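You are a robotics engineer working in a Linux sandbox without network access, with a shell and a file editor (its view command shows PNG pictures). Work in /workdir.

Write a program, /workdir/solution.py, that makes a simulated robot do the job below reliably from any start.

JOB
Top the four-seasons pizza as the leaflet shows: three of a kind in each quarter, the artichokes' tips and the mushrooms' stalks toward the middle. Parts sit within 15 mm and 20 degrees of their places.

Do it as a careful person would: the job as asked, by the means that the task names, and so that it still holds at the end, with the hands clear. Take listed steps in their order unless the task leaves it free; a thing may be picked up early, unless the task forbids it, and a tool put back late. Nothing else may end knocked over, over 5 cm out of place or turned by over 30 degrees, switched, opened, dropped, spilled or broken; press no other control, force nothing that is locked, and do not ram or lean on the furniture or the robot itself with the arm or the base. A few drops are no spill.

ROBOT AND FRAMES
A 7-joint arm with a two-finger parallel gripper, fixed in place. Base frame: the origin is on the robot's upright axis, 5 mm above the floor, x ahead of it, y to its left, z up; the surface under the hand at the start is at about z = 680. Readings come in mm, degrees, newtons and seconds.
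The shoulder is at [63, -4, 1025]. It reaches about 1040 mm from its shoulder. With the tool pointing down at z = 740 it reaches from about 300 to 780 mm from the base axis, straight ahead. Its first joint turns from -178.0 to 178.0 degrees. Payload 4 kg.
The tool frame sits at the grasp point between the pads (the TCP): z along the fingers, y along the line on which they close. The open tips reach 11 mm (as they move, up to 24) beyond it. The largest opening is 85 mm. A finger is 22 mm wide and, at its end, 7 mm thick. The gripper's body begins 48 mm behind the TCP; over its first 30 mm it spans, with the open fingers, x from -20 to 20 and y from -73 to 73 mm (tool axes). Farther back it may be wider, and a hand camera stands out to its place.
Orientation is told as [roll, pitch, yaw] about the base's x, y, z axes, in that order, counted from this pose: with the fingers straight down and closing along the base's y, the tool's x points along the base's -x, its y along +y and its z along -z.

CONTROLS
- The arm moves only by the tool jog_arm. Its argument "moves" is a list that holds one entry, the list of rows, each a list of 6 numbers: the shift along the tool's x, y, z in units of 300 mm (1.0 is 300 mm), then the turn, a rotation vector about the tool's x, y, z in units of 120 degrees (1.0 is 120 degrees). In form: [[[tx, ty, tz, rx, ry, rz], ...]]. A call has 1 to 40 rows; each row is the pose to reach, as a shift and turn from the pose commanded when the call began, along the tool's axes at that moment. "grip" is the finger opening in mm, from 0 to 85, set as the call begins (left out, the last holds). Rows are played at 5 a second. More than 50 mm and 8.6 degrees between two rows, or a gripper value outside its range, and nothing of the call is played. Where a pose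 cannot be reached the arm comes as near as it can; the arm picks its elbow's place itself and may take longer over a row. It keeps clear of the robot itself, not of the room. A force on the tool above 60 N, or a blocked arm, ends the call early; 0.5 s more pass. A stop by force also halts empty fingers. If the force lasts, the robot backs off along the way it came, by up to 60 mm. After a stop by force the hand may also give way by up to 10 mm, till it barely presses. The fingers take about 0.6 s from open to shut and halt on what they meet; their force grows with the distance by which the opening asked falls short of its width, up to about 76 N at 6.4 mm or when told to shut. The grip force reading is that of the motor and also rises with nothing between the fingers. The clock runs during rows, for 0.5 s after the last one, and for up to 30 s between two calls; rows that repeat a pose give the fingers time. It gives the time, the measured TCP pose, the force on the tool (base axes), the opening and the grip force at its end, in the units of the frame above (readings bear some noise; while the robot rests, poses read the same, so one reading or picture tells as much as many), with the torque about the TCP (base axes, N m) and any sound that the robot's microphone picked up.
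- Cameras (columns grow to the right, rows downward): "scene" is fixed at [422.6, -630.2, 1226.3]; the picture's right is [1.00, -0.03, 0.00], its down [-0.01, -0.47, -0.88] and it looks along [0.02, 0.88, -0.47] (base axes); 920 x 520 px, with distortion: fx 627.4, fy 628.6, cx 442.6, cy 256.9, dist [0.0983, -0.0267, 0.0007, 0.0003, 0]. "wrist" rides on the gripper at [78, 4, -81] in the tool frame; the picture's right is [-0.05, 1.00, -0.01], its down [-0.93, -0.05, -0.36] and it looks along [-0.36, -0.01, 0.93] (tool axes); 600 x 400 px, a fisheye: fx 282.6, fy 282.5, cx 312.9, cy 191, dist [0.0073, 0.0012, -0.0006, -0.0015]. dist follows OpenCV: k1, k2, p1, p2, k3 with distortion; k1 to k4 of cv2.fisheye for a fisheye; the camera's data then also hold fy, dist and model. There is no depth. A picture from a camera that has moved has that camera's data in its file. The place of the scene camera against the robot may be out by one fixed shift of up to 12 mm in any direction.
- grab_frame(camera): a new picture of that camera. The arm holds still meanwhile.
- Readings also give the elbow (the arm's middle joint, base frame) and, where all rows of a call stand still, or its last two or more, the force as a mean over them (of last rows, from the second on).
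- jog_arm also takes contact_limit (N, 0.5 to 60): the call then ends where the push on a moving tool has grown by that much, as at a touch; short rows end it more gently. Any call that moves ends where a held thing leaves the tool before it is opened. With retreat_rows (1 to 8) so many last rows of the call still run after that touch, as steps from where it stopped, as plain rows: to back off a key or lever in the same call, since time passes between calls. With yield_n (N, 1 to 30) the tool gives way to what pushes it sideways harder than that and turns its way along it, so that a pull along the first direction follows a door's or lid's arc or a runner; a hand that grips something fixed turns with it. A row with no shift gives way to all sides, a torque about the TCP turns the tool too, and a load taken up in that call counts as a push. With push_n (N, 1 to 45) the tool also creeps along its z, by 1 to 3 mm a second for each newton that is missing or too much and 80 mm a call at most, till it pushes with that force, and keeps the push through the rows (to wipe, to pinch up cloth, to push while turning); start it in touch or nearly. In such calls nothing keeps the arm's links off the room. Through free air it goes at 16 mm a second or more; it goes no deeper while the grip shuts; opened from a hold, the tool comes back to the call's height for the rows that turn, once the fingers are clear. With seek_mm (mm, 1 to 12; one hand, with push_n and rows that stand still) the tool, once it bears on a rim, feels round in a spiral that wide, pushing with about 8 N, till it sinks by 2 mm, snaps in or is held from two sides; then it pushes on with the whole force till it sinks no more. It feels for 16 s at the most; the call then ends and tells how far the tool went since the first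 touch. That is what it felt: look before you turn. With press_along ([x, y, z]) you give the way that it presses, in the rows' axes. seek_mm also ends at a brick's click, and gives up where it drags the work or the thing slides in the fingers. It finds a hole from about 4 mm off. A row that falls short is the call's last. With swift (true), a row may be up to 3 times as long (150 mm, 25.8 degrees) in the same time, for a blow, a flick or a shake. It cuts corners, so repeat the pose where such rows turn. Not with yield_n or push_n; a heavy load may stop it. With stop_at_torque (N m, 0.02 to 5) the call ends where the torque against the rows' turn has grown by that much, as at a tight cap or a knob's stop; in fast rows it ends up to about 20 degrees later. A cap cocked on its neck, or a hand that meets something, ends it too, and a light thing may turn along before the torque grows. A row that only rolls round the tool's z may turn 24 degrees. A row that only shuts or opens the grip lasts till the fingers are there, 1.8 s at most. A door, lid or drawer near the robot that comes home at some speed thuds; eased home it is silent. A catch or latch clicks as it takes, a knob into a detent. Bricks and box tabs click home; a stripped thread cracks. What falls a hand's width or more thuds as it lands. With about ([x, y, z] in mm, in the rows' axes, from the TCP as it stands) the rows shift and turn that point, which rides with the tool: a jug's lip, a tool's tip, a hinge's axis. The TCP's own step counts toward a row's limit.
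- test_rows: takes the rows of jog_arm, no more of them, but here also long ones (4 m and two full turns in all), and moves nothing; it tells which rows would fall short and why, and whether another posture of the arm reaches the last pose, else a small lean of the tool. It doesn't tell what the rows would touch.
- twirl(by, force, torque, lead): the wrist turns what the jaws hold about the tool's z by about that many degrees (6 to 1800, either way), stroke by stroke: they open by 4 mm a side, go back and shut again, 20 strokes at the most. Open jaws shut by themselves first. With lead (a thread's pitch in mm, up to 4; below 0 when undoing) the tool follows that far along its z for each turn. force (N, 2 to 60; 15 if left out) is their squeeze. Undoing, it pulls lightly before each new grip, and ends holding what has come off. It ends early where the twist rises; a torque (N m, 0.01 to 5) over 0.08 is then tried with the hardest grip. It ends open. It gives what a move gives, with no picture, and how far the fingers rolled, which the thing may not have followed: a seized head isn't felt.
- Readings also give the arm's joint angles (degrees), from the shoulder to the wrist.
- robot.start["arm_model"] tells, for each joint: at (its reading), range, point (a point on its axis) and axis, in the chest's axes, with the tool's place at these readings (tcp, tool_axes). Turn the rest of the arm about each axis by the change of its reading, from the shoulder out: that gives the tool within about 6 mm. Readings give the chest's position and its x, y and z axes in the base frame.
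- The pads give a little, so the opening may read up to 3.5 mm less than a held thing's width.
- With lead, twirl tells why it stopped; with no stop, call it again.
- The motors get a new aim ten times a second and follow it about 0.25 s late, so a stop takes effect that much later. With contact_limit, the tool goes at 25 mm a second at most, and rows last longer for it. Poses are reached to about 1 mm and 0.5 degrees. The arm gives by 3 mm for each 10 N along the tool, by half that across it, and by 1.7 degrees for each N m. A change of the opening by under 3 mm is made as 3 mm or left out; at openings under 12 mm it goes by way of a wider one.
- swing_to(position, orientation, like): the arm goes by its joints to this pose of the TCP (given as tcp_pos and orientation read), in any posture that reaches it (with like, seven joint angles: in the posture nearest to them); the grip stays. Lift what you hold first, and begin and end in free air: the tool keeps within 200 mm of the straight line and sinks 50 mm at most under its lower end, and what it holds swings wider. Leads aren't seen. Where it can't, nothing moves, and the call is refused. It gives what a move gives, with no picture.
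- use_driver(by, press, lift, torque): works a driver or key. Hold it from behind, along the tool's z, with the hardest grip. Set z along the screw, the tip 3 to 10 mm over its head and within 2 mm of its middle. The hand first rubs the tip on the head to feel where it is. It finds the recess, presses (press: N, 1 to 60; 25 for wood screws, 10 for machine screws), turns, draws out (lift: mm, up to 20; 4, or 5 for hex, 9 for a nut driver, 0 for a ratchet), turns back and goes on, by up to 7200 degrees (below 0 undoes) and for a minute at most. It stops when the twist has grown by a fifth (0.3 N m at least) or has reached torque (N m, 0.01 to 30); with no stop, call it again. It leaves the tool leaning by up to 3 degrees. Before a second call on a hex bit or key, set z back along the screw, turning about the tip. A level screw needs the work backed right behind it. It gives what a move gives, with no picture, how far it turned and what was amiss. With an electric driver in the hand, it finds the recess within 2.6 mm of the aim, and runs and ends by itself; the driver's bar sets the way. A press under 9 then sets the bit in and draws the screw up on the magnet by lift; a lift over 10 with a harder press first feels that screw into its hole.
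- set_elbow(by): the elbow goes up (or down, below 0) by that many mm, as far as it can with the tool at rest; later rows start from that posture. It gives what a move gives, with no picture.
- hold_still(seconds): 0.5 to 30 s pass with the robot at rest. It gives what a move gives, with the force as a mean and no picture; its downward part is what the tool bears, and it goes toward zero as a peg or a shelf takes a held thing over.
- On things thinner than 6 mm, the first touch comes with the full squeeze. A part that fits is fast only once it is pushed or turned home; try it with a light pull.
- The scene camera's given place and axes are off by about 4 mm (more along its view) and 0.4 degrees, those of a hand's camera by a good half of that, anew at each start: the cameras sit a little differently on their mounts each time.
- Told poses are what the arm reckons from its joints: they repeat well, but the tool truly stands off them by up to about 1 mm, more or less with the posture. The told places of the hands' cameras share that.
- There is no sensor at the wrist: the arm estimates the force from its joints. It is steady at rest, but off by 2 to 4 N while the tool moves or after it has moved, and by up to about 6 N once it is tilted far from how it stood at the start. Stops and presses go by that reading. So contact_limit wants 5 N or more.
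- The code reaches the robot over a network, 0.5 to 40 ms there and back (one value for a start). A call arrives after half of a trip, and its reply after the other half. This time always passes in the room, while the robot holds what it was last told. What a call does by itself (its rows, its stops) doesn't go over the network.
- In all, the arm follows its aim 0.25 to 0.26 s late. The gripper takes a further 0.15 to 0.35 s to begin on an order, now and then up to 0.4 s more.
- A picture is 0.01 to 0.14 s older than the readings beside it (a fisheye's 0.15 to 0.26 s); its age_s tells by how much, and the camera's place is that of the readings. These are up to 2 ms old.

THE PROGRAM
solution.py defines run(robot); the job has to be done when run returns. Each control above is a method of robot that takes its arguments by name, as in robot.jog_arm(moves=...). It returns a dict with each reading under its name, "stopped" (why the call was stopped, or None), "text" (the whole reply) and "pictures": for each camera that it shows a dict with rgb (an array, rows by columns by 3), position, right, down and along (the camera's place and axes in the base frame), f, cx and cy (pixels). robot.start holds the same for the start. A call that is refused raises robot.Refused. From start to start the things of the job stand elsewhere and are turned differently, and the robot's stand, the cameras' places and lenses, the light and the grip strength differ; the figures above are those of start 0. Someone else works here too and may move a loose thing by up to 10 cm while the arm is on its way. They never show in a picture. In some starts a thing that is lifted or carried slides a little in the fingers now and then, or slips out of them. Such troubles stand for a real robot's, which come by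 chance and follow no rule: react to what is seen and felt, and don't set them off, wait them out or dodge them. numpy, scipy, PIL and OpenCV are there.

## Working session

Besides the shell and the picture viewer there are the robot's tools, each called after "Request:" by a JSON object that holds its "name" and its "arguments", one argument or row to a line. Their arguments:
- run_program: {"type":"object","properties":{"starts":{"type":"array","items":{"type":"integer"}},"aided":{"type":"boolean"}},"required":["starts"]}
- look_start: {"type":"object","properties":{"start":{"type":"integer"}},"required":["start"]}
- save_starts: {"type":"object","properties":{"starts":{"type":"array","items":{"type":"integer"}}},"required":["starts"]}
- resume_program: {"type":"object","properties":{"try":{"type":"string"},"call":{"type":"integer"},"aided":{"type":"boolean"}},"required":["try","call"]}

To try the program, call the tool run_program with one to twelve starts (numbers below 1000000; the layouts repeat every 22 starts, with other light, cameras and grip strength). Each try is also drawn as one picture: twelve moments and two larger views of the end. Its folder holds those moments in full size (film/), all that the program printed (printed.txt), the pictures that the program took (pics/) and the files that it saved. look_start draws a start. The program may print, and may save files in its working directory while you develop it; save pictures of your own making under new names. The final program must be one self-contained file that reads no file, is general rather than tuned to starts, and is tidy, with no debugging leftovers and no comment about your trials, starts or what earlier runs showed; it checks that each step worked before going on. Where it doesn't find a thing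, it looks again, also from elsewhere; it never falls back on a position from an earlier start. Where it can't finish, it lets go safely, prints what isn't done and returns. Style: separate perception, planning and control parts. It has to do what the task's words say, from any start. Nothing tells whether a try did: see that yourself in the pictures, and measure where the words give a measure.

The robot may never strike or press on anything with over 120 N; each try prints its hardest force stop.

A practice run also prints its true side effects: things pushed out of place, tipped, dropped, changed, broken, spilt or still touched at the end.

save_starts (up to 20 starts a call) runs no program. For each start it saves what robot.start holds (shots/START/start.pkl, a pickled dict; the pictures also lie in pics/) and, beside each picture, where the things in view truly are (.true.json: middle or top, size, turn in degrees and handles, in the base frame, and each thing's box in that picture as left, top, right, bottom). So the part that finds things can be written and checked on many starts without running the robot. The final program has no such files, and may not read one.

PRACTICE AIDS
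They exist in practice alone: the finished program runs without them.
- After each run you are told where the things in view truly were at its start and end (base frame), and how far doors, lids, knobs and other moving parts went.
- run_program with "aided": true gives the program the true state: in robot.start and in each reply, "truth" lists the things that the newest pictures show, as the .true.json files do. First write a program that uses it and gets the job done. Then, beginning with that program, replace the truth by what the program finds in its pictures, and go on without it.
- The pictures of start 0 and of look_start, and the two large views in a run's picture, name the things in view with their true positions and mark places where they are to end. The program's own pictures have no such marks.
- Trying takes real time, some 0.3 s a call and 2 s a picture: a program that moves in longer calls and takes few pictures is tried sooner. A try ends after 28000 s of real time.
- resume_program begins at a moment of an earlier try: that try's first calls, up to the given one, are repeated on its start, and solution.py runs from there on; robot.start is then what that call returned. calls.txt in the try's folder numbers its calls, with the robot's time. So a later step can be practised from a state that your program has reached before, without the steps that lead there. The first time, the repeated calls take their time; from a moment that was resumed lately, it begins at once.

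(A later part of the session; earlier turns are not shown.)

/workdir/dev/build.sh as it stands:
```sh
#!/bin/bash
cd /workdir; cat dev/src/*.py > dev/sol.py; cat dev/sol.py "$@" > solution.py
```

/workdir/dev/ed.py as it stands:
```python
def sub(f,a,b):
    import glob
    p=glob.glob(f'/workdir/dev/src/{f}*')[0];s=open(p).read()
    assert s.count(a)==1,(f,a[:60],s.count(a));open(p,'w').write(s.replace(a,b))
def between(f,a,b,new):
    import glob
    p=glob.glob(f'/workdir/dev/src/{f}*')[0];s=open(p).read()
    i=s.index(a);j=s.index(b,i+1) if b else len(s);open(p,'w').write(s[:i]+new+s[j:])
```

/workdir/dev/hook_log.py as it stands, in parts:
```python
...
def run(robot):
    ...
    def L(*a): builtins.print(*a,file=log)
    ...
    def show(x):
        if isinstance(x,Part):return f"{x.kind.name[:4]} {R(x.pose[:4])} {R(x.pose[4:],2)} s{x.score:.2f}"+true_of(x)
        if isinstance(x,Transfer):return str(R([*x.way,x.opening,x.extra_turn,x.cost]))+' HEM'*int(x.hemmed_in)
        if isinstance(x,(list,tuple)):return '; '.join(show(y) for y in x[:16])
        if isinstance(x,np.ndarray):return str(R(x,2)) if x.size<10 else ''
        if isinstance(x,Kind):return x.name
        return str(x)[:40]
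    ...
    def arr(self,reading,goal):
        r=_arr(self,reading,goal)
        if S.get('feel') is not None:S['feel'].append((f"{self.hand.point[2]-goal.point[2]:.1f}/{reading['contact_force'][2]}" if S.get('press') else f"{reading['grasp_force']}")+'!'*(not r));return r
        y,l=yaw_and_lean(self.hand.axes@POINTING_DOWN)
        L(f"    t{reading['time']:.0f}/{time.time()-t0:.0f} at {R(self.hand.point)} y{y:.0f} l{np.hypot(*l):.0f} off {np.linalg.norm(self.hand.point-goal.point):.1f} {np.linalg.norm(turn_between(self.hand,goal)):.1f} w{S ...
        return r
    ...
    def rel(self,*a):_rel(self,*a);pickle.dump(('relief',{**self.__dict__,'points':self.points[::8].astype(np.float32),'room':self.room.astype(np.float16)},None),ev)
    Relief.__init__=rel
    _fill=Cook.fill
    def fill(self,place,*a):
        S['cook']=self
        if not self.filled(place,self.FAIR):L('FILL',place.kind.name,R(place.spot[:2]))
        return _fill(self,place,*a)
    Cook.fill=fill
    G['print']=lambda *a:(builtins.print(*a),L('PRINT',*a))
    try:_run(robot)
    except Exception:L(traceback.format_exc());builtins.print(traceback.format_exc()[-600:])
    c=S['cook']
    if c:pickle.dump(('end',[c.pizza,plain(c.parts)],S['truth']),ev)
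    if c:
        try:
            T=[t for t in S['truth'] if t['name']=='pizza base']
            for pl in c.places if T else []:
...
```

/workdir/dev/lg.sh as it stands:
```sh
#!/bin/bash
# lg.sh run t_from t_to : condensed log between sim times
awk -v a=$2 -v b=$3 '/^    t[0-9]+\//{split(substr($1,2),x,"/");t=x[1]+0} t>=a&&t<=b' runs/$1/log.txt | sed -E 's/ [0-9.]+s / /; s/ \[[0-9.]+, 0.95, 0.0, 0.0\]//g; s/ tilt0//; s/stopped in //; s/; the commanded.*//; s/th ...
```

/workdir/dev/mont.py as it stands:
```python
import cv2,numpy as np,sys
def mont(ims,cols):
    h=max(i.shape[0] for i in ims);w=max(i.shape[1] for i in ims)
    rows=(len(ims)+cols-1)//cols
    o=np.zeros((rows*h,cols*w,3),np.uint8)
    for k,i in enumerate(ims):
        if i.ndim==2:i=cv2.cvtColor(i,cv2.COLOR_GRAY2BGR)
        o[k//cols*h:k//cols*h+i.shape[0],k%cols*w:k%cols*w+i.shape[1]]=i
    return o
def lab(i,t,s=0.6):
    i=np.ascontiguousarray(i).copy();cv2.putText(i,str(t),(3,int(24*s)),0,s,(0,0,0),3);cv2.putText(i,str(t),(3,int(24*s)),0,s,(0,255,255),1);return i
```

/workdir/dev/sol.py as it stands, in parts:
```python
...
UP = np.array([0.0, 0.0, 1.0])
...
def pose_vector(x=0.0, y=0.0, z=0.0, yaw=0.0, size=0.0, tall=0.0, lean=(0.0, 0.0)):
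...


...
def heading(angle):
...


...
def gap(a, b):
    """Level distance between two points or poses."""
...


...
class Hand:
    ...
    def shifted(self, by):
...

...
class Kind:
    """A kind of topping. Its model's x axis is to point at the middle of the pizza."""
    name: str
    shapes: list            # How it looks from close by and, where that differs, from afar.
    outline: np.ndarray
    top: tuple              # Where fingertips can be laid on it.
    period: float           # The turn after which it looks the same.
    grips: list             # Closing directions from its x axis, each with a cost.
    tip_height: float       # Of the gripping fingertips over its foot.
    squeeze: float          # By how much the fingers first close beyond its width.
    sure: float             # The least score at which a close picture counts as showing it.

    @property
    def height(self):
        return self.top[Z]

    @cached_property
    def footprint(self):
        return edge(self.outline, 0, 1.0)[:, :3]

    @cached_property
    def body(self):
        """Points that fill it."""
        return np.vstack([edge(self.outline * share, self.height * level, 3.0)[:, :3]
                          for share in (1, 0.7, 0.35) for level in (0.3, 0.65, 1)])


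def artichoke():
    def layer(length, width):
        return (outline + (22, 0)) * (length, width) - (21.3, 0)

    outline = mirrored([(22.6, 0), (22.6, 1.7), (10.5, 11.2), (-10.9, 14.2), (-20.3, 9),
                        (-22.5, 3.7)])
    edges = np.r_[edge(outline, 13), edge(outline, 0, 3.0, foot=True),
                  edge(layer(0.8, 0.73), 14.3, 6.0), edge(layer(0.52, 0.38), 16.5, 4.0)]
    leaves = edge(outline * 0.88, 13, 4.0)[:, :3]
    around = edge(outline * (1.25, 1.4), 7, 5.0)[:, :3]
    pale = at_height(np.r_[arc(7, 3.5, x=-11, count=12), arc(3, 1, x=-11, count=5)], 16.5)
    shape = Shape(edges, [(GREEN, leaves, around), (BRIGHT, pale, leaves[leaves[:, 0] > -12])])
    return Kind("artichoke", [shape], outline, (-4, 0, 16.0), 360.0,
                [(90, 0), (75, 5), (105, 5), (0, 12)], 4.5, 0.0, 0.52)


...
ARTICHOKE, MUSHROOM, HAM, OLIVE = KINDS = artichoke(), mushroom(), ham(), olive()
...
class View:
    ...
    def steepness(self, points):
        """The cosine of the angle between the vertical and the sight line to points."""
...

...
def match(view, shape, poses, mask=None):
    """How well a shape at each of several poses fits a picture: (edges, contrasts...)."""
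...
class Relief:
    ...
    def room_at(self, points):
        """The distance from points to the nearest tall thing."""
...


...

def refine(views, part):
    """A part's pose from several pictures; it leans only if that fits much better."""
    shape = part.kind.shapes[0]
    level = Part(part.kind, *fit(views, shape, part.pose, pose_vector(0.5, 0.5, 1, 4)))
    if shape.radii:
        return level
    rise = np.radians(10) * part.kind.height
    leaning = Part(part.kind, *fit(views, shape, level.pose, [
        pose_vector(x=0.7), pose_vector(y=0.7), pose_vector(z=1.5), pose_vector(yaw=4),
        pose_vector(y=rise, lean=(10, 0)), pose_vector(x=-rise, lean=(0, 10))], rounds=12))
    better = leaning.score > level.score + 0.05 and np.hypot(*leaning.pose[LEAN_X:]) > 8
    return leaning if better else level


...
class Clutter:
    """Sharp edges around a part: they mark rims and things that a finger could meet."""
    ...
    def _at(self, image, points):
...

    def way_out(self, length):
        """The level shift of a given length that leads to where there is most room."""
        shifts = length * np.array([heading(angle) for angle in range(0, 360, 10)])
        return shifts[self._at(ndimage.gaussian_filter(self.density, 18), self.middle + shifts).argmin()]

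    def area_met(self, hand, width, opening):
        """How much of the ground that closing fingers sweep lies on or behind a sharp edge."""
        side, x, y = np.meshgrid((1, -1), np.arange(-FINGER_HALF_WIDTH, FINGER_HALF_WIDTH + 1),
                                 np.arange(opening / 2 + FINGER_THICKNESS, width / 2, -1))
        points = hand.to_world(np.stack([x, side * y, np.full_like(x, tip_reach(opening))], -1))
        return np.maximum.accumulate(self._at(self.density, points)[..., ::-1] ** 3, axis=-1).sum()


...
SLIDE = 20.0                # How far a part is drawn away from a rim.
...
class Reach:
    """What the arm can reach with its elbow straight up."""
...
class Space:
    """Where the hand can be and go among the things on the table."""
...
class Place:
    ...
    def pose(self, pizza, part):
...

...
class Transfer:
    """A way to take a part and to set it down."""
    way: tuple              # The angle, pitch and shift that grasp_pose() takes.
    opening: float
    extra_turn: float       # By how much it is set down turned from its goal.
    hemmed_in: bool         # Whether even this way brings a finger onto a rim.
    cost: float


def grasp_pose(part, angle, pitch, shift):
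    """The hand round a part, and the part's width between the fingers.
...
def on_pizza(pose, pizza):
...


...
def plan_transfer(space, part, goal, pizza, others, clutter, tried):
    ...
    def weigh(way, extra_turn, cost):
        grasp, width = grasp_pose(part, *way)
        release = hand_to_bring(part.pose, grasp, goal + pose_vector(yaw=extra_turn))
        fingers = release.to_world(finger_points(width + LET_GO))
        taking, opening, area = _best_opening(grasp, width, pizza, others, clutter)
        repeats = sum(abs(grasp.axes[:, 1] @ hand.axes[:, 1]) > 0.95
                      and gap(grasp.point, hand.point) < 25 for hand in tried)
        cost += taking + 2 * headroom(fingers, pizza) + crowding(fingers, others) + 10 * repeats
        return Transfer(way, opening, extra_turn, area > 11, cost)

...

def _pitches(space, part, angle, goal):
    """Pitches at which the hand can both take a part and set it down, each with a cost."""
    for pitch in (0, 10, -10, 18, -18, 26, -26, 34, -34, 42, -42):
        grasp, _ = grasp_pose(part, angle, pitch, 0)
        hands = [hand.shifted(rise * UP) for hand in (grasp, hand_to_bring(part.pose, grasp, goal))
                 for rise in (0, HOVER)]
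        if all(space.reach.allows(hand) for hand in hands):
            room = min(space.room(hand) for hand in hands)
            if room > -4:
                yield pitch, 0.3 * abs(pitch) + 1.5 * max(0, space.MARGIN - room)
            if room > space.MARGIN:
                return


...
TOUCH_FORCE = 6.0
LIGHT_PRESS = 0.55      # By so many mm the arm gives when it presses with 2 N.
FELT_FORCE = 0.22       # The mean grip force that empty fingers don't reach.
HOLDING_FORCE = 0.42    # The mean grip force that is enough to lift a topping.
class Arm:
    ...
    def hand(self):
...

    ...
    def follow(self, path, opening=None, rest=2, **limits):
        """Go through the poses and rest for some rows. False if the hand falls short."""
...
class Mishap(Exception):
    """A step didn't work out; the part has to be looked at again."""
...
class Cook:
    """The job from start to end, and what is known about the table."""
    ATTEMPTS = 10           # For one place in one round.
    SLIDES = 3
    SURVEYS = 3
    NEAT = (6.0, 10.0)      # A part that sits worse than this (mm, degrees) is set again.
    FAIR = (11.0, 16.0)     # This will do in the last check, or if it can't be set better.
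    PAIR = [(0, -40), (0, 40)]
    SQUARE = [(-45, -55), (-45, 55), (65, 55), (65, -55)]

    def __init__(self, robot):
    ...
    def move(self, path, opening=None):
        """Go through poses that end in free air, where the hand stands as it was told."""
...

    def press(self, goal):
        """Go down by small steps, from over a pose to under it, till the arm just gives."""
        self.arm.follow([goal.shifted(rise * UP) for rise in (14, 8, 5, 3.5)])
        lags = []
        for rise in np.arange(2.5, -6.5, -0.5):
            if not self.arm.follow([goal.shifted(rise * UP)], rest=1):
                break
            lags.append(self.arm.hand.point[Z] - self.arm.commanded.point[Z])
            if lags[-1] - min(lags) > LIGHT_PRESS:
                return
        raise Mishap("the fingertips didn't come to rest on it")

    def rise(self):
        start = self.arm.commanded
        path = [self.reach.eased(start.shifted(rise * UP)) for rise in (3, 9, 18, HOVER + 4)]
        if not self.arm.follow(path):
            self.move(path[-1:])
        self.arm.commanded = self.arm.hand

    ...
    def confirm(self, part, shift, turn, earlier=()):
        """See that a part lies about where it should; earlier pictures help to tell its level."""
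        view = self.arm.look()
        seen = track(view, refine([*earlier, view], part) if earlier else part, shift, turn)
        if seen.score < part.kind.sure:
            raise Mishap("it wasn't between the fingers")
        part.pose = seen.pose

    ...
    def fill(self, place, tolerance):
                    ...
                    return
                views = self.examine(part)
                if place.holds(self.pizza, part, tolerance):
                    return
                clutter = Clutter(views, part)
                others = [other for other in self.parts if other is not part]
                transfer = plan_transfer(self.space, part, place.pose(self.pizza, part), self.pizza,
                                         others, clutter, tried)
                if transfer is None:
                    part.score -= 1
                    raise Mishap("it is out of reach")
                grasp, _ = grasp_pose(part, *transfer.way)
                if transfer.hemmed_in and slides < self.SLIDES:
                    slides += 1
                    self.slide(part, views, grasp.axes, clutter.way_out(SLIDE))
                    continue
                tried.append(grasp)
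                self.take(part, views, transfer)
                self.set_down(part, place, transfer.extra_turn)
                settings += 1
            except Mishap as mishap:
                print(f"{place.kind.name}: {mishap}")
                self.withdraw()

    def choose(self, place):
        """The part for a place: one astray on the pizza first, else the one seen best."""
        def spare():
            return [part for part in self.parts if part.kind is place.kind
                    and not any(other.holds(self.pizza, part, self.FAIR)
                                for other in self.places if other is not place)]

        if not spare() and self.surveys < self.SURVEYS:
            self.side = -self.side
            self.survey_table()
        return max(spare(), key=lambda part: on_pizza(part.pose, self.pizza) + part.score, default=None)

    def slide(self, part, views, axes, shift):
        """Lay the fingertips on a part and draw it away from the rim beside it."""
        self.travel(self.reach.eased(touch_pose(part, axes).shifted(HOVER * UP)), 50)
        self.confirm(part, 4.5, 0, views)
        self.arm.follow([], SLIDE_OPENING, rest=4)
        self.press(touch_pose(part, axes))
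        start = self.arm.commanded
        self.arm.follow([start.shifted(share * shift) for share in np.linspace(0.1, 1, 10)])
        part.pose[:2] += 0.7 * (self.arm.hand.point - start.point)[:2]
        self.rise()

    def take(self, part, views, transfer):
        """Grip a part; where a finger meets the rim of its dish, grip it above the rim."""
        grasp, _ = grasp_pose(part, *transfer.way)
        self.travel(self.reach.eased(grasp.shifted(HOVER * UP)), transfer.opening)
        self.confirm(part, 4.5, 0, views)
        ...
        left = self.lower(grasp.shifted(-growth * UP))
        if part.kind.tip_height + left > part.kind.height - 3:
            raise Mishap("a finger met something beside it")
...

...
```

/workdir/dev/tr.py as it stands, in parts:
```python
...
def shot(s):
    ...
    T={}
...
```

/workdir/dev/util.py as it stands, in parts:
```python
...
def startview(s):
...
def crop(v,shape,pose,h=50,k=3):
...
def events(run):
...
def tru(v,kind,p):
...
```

```bash
cd /workdir && python3 - <<'EOF'
import sys;sys.path.insert(0,'/workdir/dev')
from ed import *
sub('10','(-4, 0, 16.0)','(-3, 0, 13.0)')
sub('70','''LIGHT_PRESS = 0.55      # By so many mm the arm gives when it presses with 2 N.
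''','''LIGHT_PRESS = 2.4       # Enough to slide a topping under the fingertips.
''')
sub('70','''    @property
    def joints(self):''','''    @property
    def push(self):
        """The upward force on the resting hand."""
        return float(self.reading.get("mean force", self.reading["contact_force"])[Z])

    @property
    def joints(self):''')
between('80','    def press(self','    def rise(self','''    def press(self, goal):
        """Go down by small steps, from over a pose to under it, till the hand presses lightly."""
        self.move([goal.shifted(rise * UP) for rise in (14, 8, 5.5)])
        pushes = []
        for rise in np.arange(4, -7.5, -0.8):
            self.arm.follow([goal.shifted(rise * UP)])
            pushes.append(self.arm.push)
            if pushes[-1] - np.median(pushes[:4]) > LIGHT_PRESS:
                return
        raise Mishap("the fingertips didn't come to rest on it")

''')
between('40','    def way_out','    def area_met','''    def around(self, points):
        """The share of the ground about each point that sharp edges take up."""
        return self._at(ndimage.gaussian_filter(self.density, 18), points)

''')
sub('60','def _pitches(','''def plan_slide(space, part, clutter):
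    """Hand axes and a shift that draw a part away from rims, tall things and the end of reach."""
    shifts = SLIDE * np.array([heading(angle) for angle in range(0, 360, 10)])
    spots = part.pose[:3] + shifts
    too_near = np.maximum(0, 110 - space.relief.room_at(spots + 60 * UP))
    too_far = np.maximum(0, np.hypot(*(spots - space.reach.shoulder).T[:2]) - 720)
    shift = shifts[np.argmin(1000 * clutter.around(spots) + too_near + too_far)]
    ways = [(cost + abs(heading(angle)[X]), angle, pitch) for angle in range(0, 360, 30)
            for pitch, cost in _pitches(space, part, angle, part.pose + pose_vector(*shift))]
    return (grasp_pose(part, *min(ways)[1:], 0)[0].axes, shift) if ways else None


def _pitches(''')
sub('60','''    """Pitches at which the hand can both take a part and set it down, each with a cost."""
''','''    """Pitches at which the hand can both take a part and set it down, each with a cost.

    Those below zero cost more, since they bring the camera down to a flat view.
    """
''')
sub('60','0.3 * abs(pitch) + 1.5','0.3 * abs(pitch) + 0.5 * max(0, -pitch - 10) + 1.5')
sub('60','''    hemmed_in: bool         # Whether even this way brings a finger onto a rim.
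    cost: float
''','''    area_met: float         # Of rims under the fingers.
    cost: float

    @property
    def awkward(self):
        return self.area_met > 11 or self.cost > 55
''')
sub('60','area > 11, cost)','area, cost)')
between('80','                if transfer is None:','                self.take(part, views','''                if ((transfer is None or transfer.awkward) and slides < self.SLIDES + len(tried) // 2
                        and not on_pizza(part.pose, self.pizza)):
                    slides += 1
                    self.slide(part, views, plan_slide(self.space, part, clutter))
                    continue
                if transfer is None:
                    part.score -= 1
                    raise Mishap("it is out of reach")
                tried.append(grasp_pose(part, *transfer.way)[0])
''')
sub('80','''    def slide(self, part, views, axes, shift):
        """Lay the fingertips on a part and draw it away from the rim beside it."""
''','''    def slide(self, part, views, plan):
        """Lay the fingertips on a part and draw it to where it is easier to take."""
        if plan is None:
            raise Mishap("there is no room to slide it")
        axes, shift = plan
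''')
sub('80','0.7 * (self.arm.hand.point','0.8 * (self.arm.hand.point')
sub('80','part.kind.height - 3:','part.kind.height - 2.5:')
sub('80','''        if seen.score < part.kind.sure:
            raise Mishap("it wasn't between''','''        if not shown(seen, view):
            raise Mishap("it wasn't between''')
sub('40','def refine(views','''def shown(part, view):
    """Whether a part that was tracked is really in the picture; flat views fit less well."""
    return part.score > part.kind.sure - 0.4 * max(0, 0.8 - view.steepness(part.pose[:3]))


def refine(views''')
sub('80','''one astray on the pizza first, else the one seen best."""''','''one astray on the pizza first, else a far one that is seen well."""''')
sub('80','''        return max(spare(), key=lambda part: on_pizza(part.pose, self.pizza) + part.score, default=None)''','''        return max(spare(), default=None, key=lambda part: (
            on_pizza(part.pose, self.pizza) + part.score + gap(part.pose, self.reach.shoulder) / 800))''')
sub('80','ATTEMPTS = 10 ','ATTEMPTS = 12 ')
s=open('dev/hook_log.py').read()
s=s.replace("x.hemmed_in","x.awkward").replace("{reading['contact_force'][2]}\" if","{self.push:.1f}\" if").replace("(builtins.print(*a),L('PRINT',*a))","(builtins.print(*a) if a[0][0].isupper() else 0,L('PRINT',*a))")
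open('dev/hook_log.py','w').write(s)
EOF
bash dev/build.sh dev/hook_log.py && cat > dev/a.py <<'EOF'
from util import *
s=6;d,_=tr.shot(s);reach=Reach(d);sp=Space(reach,startview(s))
V,E=events(f'018_start{s}');sp.relief=[r for n,a,r in E if n=='relief'][0]
i=[i for i,(n,a,r) in enumerate(E) if n=='plan_transfer' and r is None][0];part=E[i][1][1];vs=E[i-1][1][0]
t=time.time();print(plan_slide(sp,part,Clutter(vs,part)),time.time()-t)
EOF
python3 dev/a.py
```

```text
(array([[ 0.61,  0.58,  0.55],
       [ 0.43, -0.82,  0.39],
       [ 0.67,  0.  , -0.74]]), array([ -3.47, -19.7 ,   0.  ])) 0.2532360553741455
```

Request:
{"name": "run_program", "arguments": {
  "starts": [6,7,17,12,3,16],
  "aided": true
}}

```text
start 6: the program ran to its end; ended at 560 s after 387 calls; force stops 0; side effects: none; picture: runs/020_start6/film.png
truly, at the start (base frame, mm): artichoke quarter middle [177.0, 624.0, 714.0], turned -6.0 degrees; artichoke quarter middle [49.0, 508.0, 710.0], turned -70.0 degrees; artichoke quarter middle [228.0, 810.0, 710.0], turned -175.0 degrees; mushroom slice middle [646.0, 315.0, 714.0], turned -178.0 degrees; mushroom slice middle [506.0, 260.0, 714.0], turned -144.0 degrees; mushroom slice middle [763.0, 309.0, 710.0], turned 10.0 degrees; ham rose middle [563.0, 391.0, 715.0], turned -95.0 degrees; ham rose middle [-71.0, 652.0, 711.0], turned 83.0 degrees; ham rose middle [699.0, 379.0, 715.0], turned -27.0 degrees; olive middle [588.0, 160.0, 713.0], turned -126.0 degrees; olive middle [55.0, 671.0, 717.0], turned -120.0 degrees; olive middle [20.0, 664.0, 717.0], turned -79.0 degrees; pizza base middle [349.0, 495.0, 716.0], turned -1.0 degrees; pizza tin middle [349.0, 495.0, 711.0], turned -1.0 degrees; mushroom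 dish middle [520.0, 353.0, 711.0], turned -23.0 degrees
truly, at the end (base frame, mm): artichoke quarter middle [380.0, 570.0, 721.0], turned -111.0 degrees; artichoke quarter middle [419.0, 525.0, 721.0], turned -161.0 degrees; artichoke quarter middle [381.0, 525.0, 721.0], turned -135.0 degrees; mushroom slice middle [272.0, 527.0, 720.0], turned -23.0 degrees; mushroom slice middle [319.0, 572.0, 720.0], turned -69.0 degrees; mushroom slice middle [319.0, 525.0, 720.0], turned -47.0 degrees; ham rose middle [272.0, 466.0, 722.0], turned 20.0 degrees; ham rose middle [318.0, 420.0, 722.0], turned 65.0 degrees; ham rose middle [318.0, 466.0, 722.0], turned 45.0 degrees; olive middle [378.0, 420.0, 724.0], turned -67.0 degrees; olive middle [425.0, 464.0, 724.0], turned -21.0 degrees; olive middle [380.0, 464.0, 724.0], turned -46.0 degrees; pizza base middle [349.0, 495.0, 716.0], turned -1.0 degrees; pizza tin middle [349.0, 495.0, 711.0], turned -1.0 degrees; artichoke dish middle [155.0, 612.0, 711.0], turned -42.0 degrees; pizza leaflet middle [498.0, 745.0, 832.0], turned -33.0 degrees
All twelve toppings are in their places.

start 7: the program ran to its end; ended at 842 s after 605 calls; force stops 0; side effects: none; picture: runs/020_start7/film.png
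truly, at the start (base frame, mm): artichoke quarter middle [62.0, 457.0, 843.0], turned 159.0 degrees; artichoke quarter middle [229.0, 538.0, 847.0], turned 68.0 degrees; artichoke quarter middle [274.0, 780.0, 843.0], turned -46.0 degrees; mushroom slice middle [482.0, 101.0, 847.0], turned 64.0 degrees; mushroom slice middle [558.0, 52.0, 847.0], turned 124.0 degrees; mushroom slice middle [599.0, 256.0, 847.0], turned -117.0 degrees; ham rose middle [539.0, 171.0, 849.0], turned -146.0 degrees; ham rose middle [-38.0, 550.0, 845.0], turned -18.0 degrees; ham rose middle [646.0, 80.0, 849.0], turned 172.0 degrees; olive middle [169.0, 742.0, 850.0], turned -128.0 degrees; olive middle [744.0, 88.0, 846.0], turned -71.0 degrees; olive middle [675.0, 344.0, 846.0], turned -109.0 degrees; pizza base middle [375.0, 384.0, 850.0], turned -57.0 degrees; artichoke dish middle [213.0, 559.0, 844.0], turned -42.0 degrees; pizza tin middle [375.0, 384.0, 844.0], turned -57.0 degrees; olive dish middle [106.0, 653.0, 844.0], turned 139.0 degrees
truly, at the end (base frame, mm): artichoke quarter middle [443.0, 336.0, 855.0], turned 145.0 degrees; artichoke quarter middle [458.0, 402.0, 855.0], turned -169.0 degrees; artichoke quarter middle [417.0, 377.0, 855.0], turned 168.0 degrees; mushroom slice middle [424.0, 457.0, 855.0], turned -125.0 degrees; mushroom slice middle [358.0, 470.0, 855.0], turned -79.0 degrees; mushroom slice middle [384.0, 429.0, 855.0], turned -100.0 degrees; ham rose middle [303.0, 435.0, 857.0], turned -46.0 degrees; ham rose middle [289.0, 368.0, 857.0], turned 7.0 degrees; ham rose middle [329.0, 394.0, 857.0], turned -18.0 degrees; olive middle [320.0, 315.0, 859.0], turned 54.0 degrees; olive middle [391.0, 300.0, 858.0], turned -76.0 degrees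; olive middle [364.0, 341.0, 858.0], turned -107.0 degrees; pizza base middle [375.0, 384.0, 850.0], turned -57.0 degrees; pizza tin middle [375.0, 384.0, 844.0], turned -57.0 degrees; mushroom dish middle [527.0, 194.0, 844.0], turned -42.0 degrees; artichoke dish middle [213.0, 559.0, 844.0], turned -42.0 degrees
All twelve toppings are in their places.

start 17: the program ran to its end; ended at 658 s after 445 calls; force stops 0; side effects: none; picture: runs/020_start17/film.png
truly, at the start (base frame, mm): artichoke quarter middle [225.0, 307.0, 704.0], turned -26.0 degrees; artichoke quarter middle [335.0, 440.0, 707.0], turned 36.0 degrees; artichoke quarter middle [413.0, 526.0, 707.0], turned 39.0 degrees; mushroom slice middle [679.0, 79.0, 707.0], turned 0.0 degrees; mushroom slice middle [413.0, 706.0, 704.0], turned 21.0 degrees; mushroom slice middle [495.0, -85.0, 704.0], turned -31.0 degrees; ham rose middle [452.0, -25.0, 706.0], turned -149.0 degrees; ham rose middle [623.0, -65.0, 709.0], turned -179.0 degrees; ham rose middle [196.0, 617.0, 706.0], turned -41.0 degrees; olive middle [262.0, 581.0, 711.0], turned 49.0 degrees; olive middle [661.0, -155.0, 707.0], turned -46.0 degrees; olive middle [272.0, 526.0, 711.0], turned 126.0 degrees; olive dish middle [262.0, 550.0, 704.0], turned 109.0 degrees; artichoke dish middle [364.0, 459.0, 704.0], turned -58.0 degrees; portion ring middle [80.0, 718.0, 702.0], turned 0.0 degrees; colour button middle [187.0, 743.0, 705.0], turned -5.0 degrees
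truly, at the end (base frame, mm): artichoke quarter middle [501.0, 174.0, 715.0], turned 111.0 degrees; artichoke quarter middle [541.0, 217.0, 715.0], turned 159.0 degrees; artichoke quarter middle [500.0, 216.0, 715.0], turned 137.0 degrees; mushroom slice middle [499.0, 314.0, 715.0], turned -111.0 degrees; mushroom slice middle [500.0, 270.0, 715.0], turned -135.0 degrees; mushroom slice middle [542.0, 272.0, 715.0], turned -158.0 degrees; ham rose middle [443.0, 313.0, 717.0], turned -72.0 degrees; ham rose middle [403.0, 270.0, 717.0], turned -30.0 degrees; ham rose middle [444.0, 271.0, 717.0], turned -51.0 degrees; olive middle [445.0, 173.0, 718.0], turned 69.0 degrees; olive middle [446.0, 215.0, 718.0], turned 55.0 degrees; olive middle [403.0, 215.0, 718.0], turned 19.0 degrees; pizza base middle [473.0, 243.0, 710.0], turned 0.0 degrees; pizza tin middle [473.0, 243.0, 705.0], turned 0.0 degrees; mushroom dish middle [594.0, 63.0, 704.0], turned -73.0 degrees; pizza leaflet middle [693.0, 447.0, 825.0], turned -48.0 degrees
All twelve toppings are in their places.

start 12: the program ran to its end; ended at 695 s after 481 calls; force stops 0; side effects: none; picture: runs/020_start12/film.png
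truly, at the start (base frame, mm): artichoke quarter middle [386.0, 222.0, 748.0], turned -179.0 degrees; artichoke quarter middle [221.0, 640.0, 752.0], turned -144.0 degrees; artichoke quarter middle [47.0, 567.0, 748.0], turned 109.0 degrees; mushroom slice middle [473.0, 151.0, 748.0], turned 147.0 degrees; mushroom slice middle [609.0, 198.0, 752.0], turned -133.0 degrees; mushroom slice middle [226.0, 866.0, 748.0], turned -53.0 degrees; ham rose middle [155.0, 597.0, 750.0], turned -129.0 degrees; ham rose middle [759.0, 219.0, 750.0], turned -73.0 degrees; ham rose middle [514.0, 329.0, 753.0], turned 20.0 degrees; olive middle [78.0, 760.0, 755.0], turned -150.0 degrees; olive middle [576.0, 66.0, 751.0], turned -43.0 degrees; olive middle [-22.0, 631.0, 751.0], turned 126.0 degrees; pizza base middle [373.0, 478.0, 755.0], turned -30.0 degrees; pizza tin middle [373.0, 478.0, 749.0], turned -30.0 degrees; artichoke dish middle [286.0, 708.0, 748.0], turned -32.0 degrees; olive dish middle [92.0, 748.0, 748.0], turned 148.0 degrees
truly, at the end (base frame, mm): artichoke quarter middle [445.0, 468.0, 759.0], turned 172.0 degrees; artichoke quarter middle [410.0, 488.0, 759.0], turned -166.0 degrees; artichoke quarter middle [429.0, 523.0, 759.0], turned -144.0 degrees; mushroom slice middle [384.0, 552.0, 759.0], turned -97.0 degrees; mushroom slice middle [327.0, 537.0, 759.0], turned -51.0 degrees; mushroom slice middle [363.0, 516.0, 759.0], turned -74.0 degrees; ham rose middle [314.0, 433.0, 761.0], turned 37.0 degrees; ham rose middle [335.0, 468.0, 761.0], turned 17.0 degrees; ham rose middle [299.0, 488.0, 761.0], turned -14.0 degrees; olive middle [384.0, 440.0, 762.0], turned -73.0 degrees; olive middle [363.0, 404.0, 762.0], turned -101.0 degrees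; olive middle [418.0, 420.0, 762.0], turned 138.0 degrees; pizza base middle [373.0, 478.0, 755.0], turned -30.0 degrees; pizza tin middle [373.0, 478.0, 749.0], turned -30.0 degrees; mushroom dish middle [533.0, 346.0, 748.0], turned -48.0 degrees; artichoke dish middle [286.0, 708.0, 748.0], turned -32.0 degrees
All twelve toppings are in their places.

start 3: the program ran to its end; ended at 669 s after 463 calls; force stops 0; side effects: none; picture: runs/020_start3/film.png
truly, at the start (base frame, mm): artichoke quarter middle [354.0, 633.0, 665.0], turned -62.0 degrees; artichoke quarter middle [389.0, 726.0, 661.0], turned -51.0 degrees; artichoke quarter middle [617.0, 337.0, 661.0], turned -108.0 degrees; mushroom slice middle [90.0, 625.0, 661.0], turned 124.0 degrees; mushroom slice middle [535.0, 211.0, 664.0], turned 69.0 degrees; mushroom slice middle [700.0, 72.0, 661.0], turned 144.0 degrees; ham rose middle [144.0, 521.0, 662.0], turned -69.0 degrees; ham rose middle [194.0, 797.0, 662.0], turned -155.0 degrees; ham rose middle [666.0, 266.0, 662.0], turned -96.0 degrees; olive middle [598.0, 2.0, 664.0], turned -158.0 degrees; olive middle [312.0, 843.0, 664.0], turned -108.0 degrees; olive middle [468.0, 8.0, 664.0], turned 43.0 degrees; artichoke dish middle [284.0, 606.0, 662.0], turned -55.0 degrees; pizza base middle [394.0, 400.0, 667.0], turned -12.0 degrees; pizza tin middle [394.0, 400.0, 662.0], turned -12.0 degrees; ham dish middle [206.0, 703.0, 662.0], turned 123.0 degrees
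truly, at the end (base frame, mm): artichoke quarter middle [460.0, 358.0, 671.0], turned 147.0 degrees; artichoke quarter middle [417.0, 367.0, 671.0], turned 126.0 degrees; artichoke quarter middle [409.0, 324.0, 671.0], turned 99.0 degrees; mushroom slice middle [436.0, 467.0, 671.0], turned -123.0 degrees; mushroom slice middle [471.0, 415.0, 671.0], turned -170.0 degrees; mushroom slice middle [428.0, 423.0, 671.0], turned -147.0 degrees; ham rose middle [379.0, 477.0, 672.0], turned -84.0 degrees; ham rose middle [371.0, 435.0, 672.0], turned -58.0 degrees; ham rose middle [328.0, 443.0, 672.0], turned -37.0 degrees; olive middle [352.0, 335.0, 674.0], turned 62.0 degrees; olive middle [360.0, 377.0, 674.0], turned 34.0 degrees; olive middle [317.0, 386.0, 674.0], turned 9.0 degrees; pizza base middle [394.0, 400.0, 667.0], turned -12.0 degrees; pizza tin middle [394.0, 400.0, 662.0], turned -12.0 degrees; artichoke dish middle [284.0, 606.0, 662.0], turned -55.0 degrees; pizza leaflet middle [623.0, 642.0, 784.0], turned -62.0 degrees
All twelve toppings are in their places.

start 16: the program ran to its end; ended at 605 s after 409 calls; force stops 0; side effects: none; picture: runs/020_start16/film.png
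truly, at the start (base frame, mm): artichoke quarter middle [455.0, 379.0, 804.0], turned 119.0 degrees; artichoke quarter middle [615.0, 585.0, 800.0], turned -103.0 degrees; artichoke quarter middle [755.0, -179.0, 800.0], turned -108.0 degrees; mushroom slice middle [409.0, 493.0, 804.0], turned -87.0 degrees; mushroom slice middle [690.0, 337.0, 799.0], turned 28.0 degrees; mushroom slice middle [523.0, 522.0, 804.0], turned -97.0 degrees; ham rose middle [562.0, -113.0, 806.0], turned 70.0 degrees; ham rose middle [505.0, -157.0, 806.0], turned 75.0 degrees; ham rose middle [406.0, 608.0, 801.0], turned -62.0 degrees; olive middle [750.0, -97.0, 803.0], turned 6.0 degrees; olive middle [417.0, -199.0, 803.0], turned 41.0 degrees; olive middle [407.0, -242.0, 803.0], turned -97.0 degrees; artichoke dish middle [482.0, 366.0, 801.0], turned -96.0 degrees; pizza base middle [527.0, 106.0, 806.0], turned -25.0 degrees; pizza tin middle [527.0, 106.0, 801.0], turned -25.0 degrees
truly, at the end (base frame, mm): artichoke quarter middle [522.0, 17.0, 811.0], turned 91.0 degrees; artichoke quarter middle [544.0, 62.0, 811.0], turned 110.0 degrees; artichoke quarter middle [590.0, 42.0, 811.0], turned 131.0 degrees; mushroom slice middle [617.0, 102.0, 811.0], turned 178.0 degrees; mushroom slice middle [572.0, 123.0, 811.0], turned -161.0 degrees; mushroom slice middle [593.0, 169.0, 811.0], turned -137.0 degrees; ham rose middle [465.0, 172.0, 813.0], turned -51.0 degrees; ham rose middle [531.0, 197.0, 813.0], turned -95.0 degrees; ham rose middle [510.0, 152.0, 813.0], turned -79.0 degrees; olive middle [484.0, 91.0, 814.0], turned 19.0 degrees; olive middle [437.0, 112.0, 814.0], turned 0.0 degrees; olive middle [462.0, 44.0, 814.0], turned -135.0 degrees; pizza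 base middle [527.0, 106.0, 806.0], turned -25.0 degrees; pizza tin middle [527.0, 106.0, 801.0], turned -25.0 degrees; mushroom dish middle [566.0, -134.0, 801.0], turned -84.0 degrees; artichoke dish middle [482.0, 366.0, 801.0], turned -96.0 degrees
All twelve toppings are in their places.
```

```bash
cd /workdir; for d in runs/020*; do python3 dev/takes.py $(basename $d) | head -14; grep -h RESULT $d/log.txt; done
```

```text
== 020_start12
t131 arti 221,640 s0.78 z0.0 [270 0 0 33 0 10] HEM .76 S-3.2 g0.0 0.9/0.2 1.5/2.2 2.3/2.5
t194 arti 47,566 s0.72 z1.6 [90 -10 0 38 0 4] .62 .44 P:etween the fingers
t210 arti 47,566 s0.74 z1.3 [90 -10 0 38 0 17] .61 .44 P:etween the fingers
t225 arti 47,566 s0.74 z1.1 [90 -10 0 38 0 27] .60 .43 P:etween the fingers
t240 arti 47,566 s0.74 z0.5 [90 -10 0 38 0 37] .61 .43 P:etween the fingers
t254 arti 46,567 s0.75 z0.8 [90 -10 0 38 0 46] .61 .45 P:etween the fingers
t268 arti 47,566 s0.75 z1.4 [90 -10 0 38 0 58] HEM .73 S-4.0 g0.1 0.9/0.1 1.3/2.0 2.0/3.9
t696 oliv 575,66 s0.87 z0.9 P:All twelve toppings are in their places.
RESULT 1/1 3/2 2/0 0/1 1/1 1/1 0/2 1/1 1/6 1/2 1/10 1/3
== 020_start16
t173 arti 756,-180 s0.73 z2.8 [255 -10 5 45 0 19] HEM .70 S-4.0 g0.0 0.6/0.4 1.2/1.4 2.0/3.0
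t605 oliv 418,-199 s0.88 z2.0 P:All twelve toppings are in their places.
RESULT 1/0 2/2 1/4 1/1 1/0 1/1 2/9 0/4 1/2 2/1 1/2 1/3
== 020_start17
t133 arti 414,525 s0.75 z1.4 [75 0 5 34 0 49] HEM .77 S-2.4 g0.0 0.6/-0.6 1.3/1.0 2.0/2.8
t554 oliv 261,581 s0.83 z1.7 [90 0 -5 22 0 36] HEM .82 S-2.4 g0.0 0.2/-0.3 0.7/0.6 1.3/1.5
t583 oliv 271,563 s0.82 z1.1 [90 0 0 31 0 0] .84 L1.5 .80 f1:1.12 .71 .84
t658 oliv 273,526 s0.84 z1.3 P:All twelve toppings are in their places.
RESULT 1/2 2/1 0/1 1/0 3/1 1/0 1/6 1/8 3/4 1/10 1/1 1/3
== 020_start3
t337 mush 518,207 s0.16 z-13.9 P:shroom: it wasn't where it had been seen
t343 mush 480,202 s0.77 z-0.7 [270 0 0 49 0 0] .78 .80 !left f1:0.50 .76 .74
t669 oliv 469,8 s0.88 z-1.2 P:All twelve toppings are in their places.
RESULT 2/3 2/1 2/1 1/0 2/1 2/0 1/1 1/3 2/4 1/1 2/6 1/1
== 020_start6
t294 mush 506,260 s0.77 z-0.7 [90 0 -5 51 0 18] HEM .80 S-3.2 g0.1 0.6/1.0 1.0/1.8 1.3/2.6
t560 oliv 588,159 s0.82 z1.8 P:All twelve toppings are in their places.
RESULT 1/1 2/2 7/2 1/1 1/0 1/0 1/1 2/2 0/1 1/0 1/2 2/2
== 020_start7
t134 arti 274,780 s0.77 z2.3 [0 34 0 60 0 57] HEM .76 S-2.4 g0.5 0.1/0.5 0.9/0.5 1.4/2.9
t214 arti 229,537 s0.78 z-0.3 [285 -10 -5 39 0 30] HEM .79 S-0.8 g0.0 0.5/1.8 1.3/1.9 1.9/3.8
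t308 mush 598,256 s0.81 z0.8 [52 0 0 44 0 6] .14 P:etween the fingers
t327 mush 605,263 s0.18 z16.9 P:shroom: it wasn't where it had been seen
t362 mush 558,53 s0.81 z1.0 [308 0 5 44 0 26] HEM .83 S-1.6 g0.0 0.1/1.0 0.4/2.1 1.3/2.9
t421 mush 482,102 s0.79 z1.2 [232 0 0 44 0 30] HEM .77 S-1.6 g0.0 -0.1/1.0 0.4/1.8 0.7/3.6
t582 ham 539,171 s0.78 z0.6 [40 0 0 49 0 6] HEM .74 S-4.0 g0.3 0.5/0.5 1.2/1.1 1.5/2.8
t726 oliv 168,743 s0.83 z1.6 [270 18 5 34 0 17] HEM .86 S-3.2 g0.0 1.0/0.6 1.5/1.7 2.1/2.8
t842 oliv 328,321 s0.78 z7.2 P:All twelve toppings are in their places.
RESULT 3/0 2/0 3/0 1/2 2/0 3/0 2/6 2/4 2/11 2/5 1/3 6/1t51
```

```bash
cd /workdir && N=60 bash dev/lg.sh 020_start7 742 845 130 | grep -v '^t[0-9].* g0.[01] ' | head -48; cat > dev/t_low.py <<'EOF'
from util import *
ims=[]
for g in sys.argv[1:]:
  for d in sorted(glob.glob('runs/'+g)):
    V,E=events(d[5:]);last=[]
    for n,a,r in E:
        if n=='track' and r.score<r.kind.sure+.04:
            v=a[0];t=tru(v,r.kind,r.pose)
            if (t and gap(t['centre'],r.pose)>6) or any(np.linalg.norm(r.pose[:3]-q)<5 for q in last):continue
            last.append(r.pose[:3]);m=match(v,r.kind.shapes[0],r.pose[None])[0]
            ims.append(lab(crop(v,r.kind.shapes[0],r.pose,75,2),f"{d[14:]}#{v.id} {m.round(2)}"))
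print(len(ims));ims=ims[:10];ims+=[ims[0]*0]*(-len(ims)%5)
cv2.imwrite('view/a.jpg',np.vstack([np.hstack(ims[i:i+5]) for i in range(0,len(ims),5)]))
EOF
python3 dev/t_low.py '020*' 018_start8 018_start13 018_start20
```

```text
t747 [164.2 728.9 885.9] y-100 l10 off 3.3 0.2 w8.0/8.1 g0.9 F[0.4 1.4 4.8]  
mp[139] oliv [164.8 734.0 841.5 29.7] s0.86 err [0.8 1.0] z8.5 yaw-9 tilt44
plan[139] [270.0 18.0 5.0 34.4 0.0 10.5]
track[140] oliv [164.5 734.7 840.7 50.1] s0.74 err [0.5 1.7] z7.7 yaw11 tilt44
track[141] oliv [164.1 735.3 840.7 72.2] s0.65 err [0.1 2.3] z7.7 yaw33 tilt44
feel 21.5 21.5 0.08 0.0 0.2 0.1 0.0
feel 21.2 20.9 0.08 0.1 0.0 0.1 0.1
feel 20.8 20.9 0.05 0.1 0.0 0.1 0.0
feel 20.5 20.9 0.03 0.0 0.0 0.1 0.0
t787 [159.5 728.7 871.9] y-130 l18 w20.1/20.3 g1.8 F[-1.1 0.7 -0.7]  
feel 20.1 20.3 2.20 2.3 2.4 1.9 2.2
t792 [159.2 728.2 904.0] y-130 l18 w20.1/20.3 g1.9 F[0.5 2.3 -1.0]  
t795 [318.3 311.9 908.2] y-148 l18 off 2.0 0.2 w20.1/20.3 g1.7 F[-1.3 2.3 0.4]  
track[142] oliv [319.9 315.4 877.0 -6.1] [1.02 0.95 0.16 0.1] s0.77 err [-3.1 0.4] z7.0 yaw-28 tilt44
pizza_in_place[142] True
t800 [326.1 311.5 881.8] y-87 l18 w20.1/20.3 g1.4 F[-1.3 1.0 0.5]  
track[143] oliv [328.3 319.8 849.9 67.2] [1.02 0.95 0.1 0.01] s0.72 err [-0.7 0.8] z8.9 yaw-4 tilt49
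t806 [284.1 281.1 946.5] y-86 l0 w27.3/27.3 g0.2 F[-0.9 0.5 -0.5]  
mp[145] oliv [328.5 320.6 848.2 74.0] s0.78 err [-0.5 1.6] z7.2 yaw3 tilt49
plan[145] [90.0 0.0 0.0 34.4 180.0 3.2]
track[146] oliv [329.0 320.7 848.7 73.4] s0.82 err [0.0 1.7] z7.7 yaw2 tilt49
track[147] oliv [329.4 321.1 848.7 75.5] s0.72 err [0.4 2.1] z7.7 yaw4 tilt49
t822 [328.5 319.9 876.8] y73 l1 w19.9/20.9 g2.0 F[-1.8 -0.3 0.2]  
feel 19.9 20.9 1.55 1.5 1.7 1.7 1.3
t826 [328.8 320.2 909.2] y73 l0 w19.9/20.9 g1.3 F[-2.4 0.1 -0.5]  
t832 [324.8 315.9 905.4] y-127 l1 w19.9/20.9 g1.7 F[-0.9 1.6 -1.5]  
track[148] oliv [324.1 313.7 877.3 -131.1] [1.02 0.95 0.0 -0.0] s0.81 err [-0.9 -3.3] z8.3 yaw-1 tilt49
pizza_in_place[148] True
t835 [323.3 317.4 878.6] y-122 l1 off 1.0 0.1 w19.9/20.9 g1.5 F[-1.0 1.1 0.6]  
track[149] oliv [319.6 313.9 849.9 -125.7] [1.02 0.95 0.0 -0.0] s0.84 err [-0.4 -1.1] z4.9 yaw0 tilt51
follow_pizza[151] [376.11 384.86 849.91 -57.34 1.0 0.95 0.0 0.0]; 0.8081748711326726
track[151] oliv [364.9 342.0 849.9 74.4] [1.02 0.95 0.03 0.09] s0.92 err [0.9 1.0] z1.9 yaw1
track[151] oliv [364.4 341.8 849.9 69.4] [1.02 0.95 0.03 0.09] s0.87 err [0.4 0.8] z1.9 yaw-4
track[151] oliv [392.9 301.6 849.9 103.7] [1.02 0.95 0.27 0.17] s0.85 err [1.9 1.6] z1.9 yaw-0
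16
```

View /workdir/view/a.jpg

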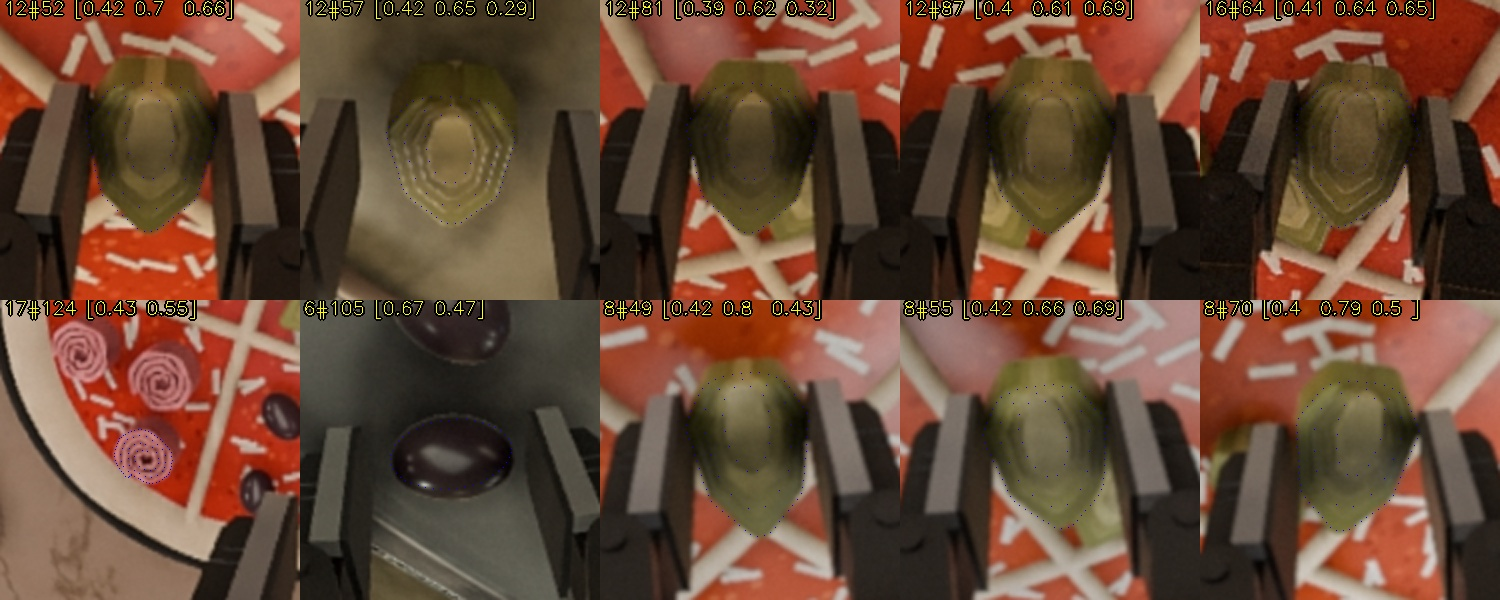

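```bash
cd /workdir && cat > dev/t_abs.py <<'EOF'
from util import *
import collections
S=collections.defaultdict(list)
for g in sys.argv[1:]:
  for d in sorted(glob.glob('runs/'+g)):
    V,E=events(d[5:])
    for n,a,r in E:
        if n=='track' and np.linalg.norm(a[0].position-r.pose[:3])<200:
            v=a[0];t=tru(v,r.kind,r.pose);ok=bool(t and np.linalg.norm(t['centre']-r.pose[:3]-7*UP)<9)
            S[(r.kind.name[:3],{0:'take',30:'hand',15:'left'}[a[3]],ok)].append(round(r.score*100))
            if r.kind is ARTICHOKE and a[3]==30 and r.score<.5:print(ok,match(v,r.kind.shapes[0],r.pose[None])[0])
        if n=='measure_part':
            t=tru(a[0][0],r.kind,r.pose);S[(r.kind.name[:3],'exam',bool(t and gap(t['centre'],r.pose)<5))].append(round(r.score*100))
for k in sorted(S):print(*k,len(S[k]),sorted(S[k],reverse=not k[2])[:10])
EOF
python3 dev/t_abs.py '020*' '018*' '015*'; grep -h -A1 'arti.* s0\.[45]' runs/020*/log.txt runs/018_start8/log.txt | grep feel | head
```

```text
True [0.39 0.62 0.32]
False [0.29 0.67 0.33]
False [0.16 0.31 0.12]
False [0.26 0.15 0.68]
True [0.3  0.72 0.57]
art exam False 1 [18]
art exam True 141 [67, 67, 67, 67, 69, 69, 69, 69, 70, 70]
art hand False 3 [39, 34, 19]
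art hand True 52 [43, 48, 52, 52, 52, 52, 53, 53, 54, 55]
art left True 52 [71, 72, 72, 72, 72, 72, 72, 72, 72, 72]
art take False 1 [15]
art take True 172 [40, 41, 42, 42, 43, 43, 43, 43, 44, 44]
ham exam False 1 [11]
ham exam True 69 [8, 61, 61, 65, 65, 66, 67, 67, 67, 67]
ham hand True 59 [47, 57, 57, 57, 57, 57, 58, 59, 59, 59]
ham left True 55 [58, 61, 62, 63, 64, 64, 65, 65, 65, 66]
ham take True 118 [51, 56, 57, 64, 64, 64, 65, 65, 65, 65]
mus exam False 10 [48, 45, 41, 39, 36, 31, 31, 28, 18, 16]
mus exam True 190 [70, 71, 72, 74, 74, 75, 75, 75, 75, 75]
mus hand False 30 [44, 43, 42, 42, 42, 42, 42, 41, 41, 41]
mus hand True 51 [65, 67, 67, 68, 68, 69, 70, 70, 70, 71]
mus left True 51 [74, 75, 76, 77, 77, 77, 77, 77, 77, 78]
mus take False 1 [14]
mus take True 292 [68, 70, 72, 73, 73, 74, 74, 74, 74, 74]
oli exam True 134 [65, 72, 72, 72, 72, 73, 75, 75, 75, 76]
oli hand True 65 [59, 67, 68, 68, 68, 69, 69, 69, 70, 70]
oli left True 65 [44, 51, 53, 55, 59, 59, 61, 61, 62, 70]
oli take True 190 [46, 46, 47, 47, 47, 47, 48, 48, 48, 48]
  feel 24.3 24.7 1.65 1.3 1.7 1.7 1.9
```

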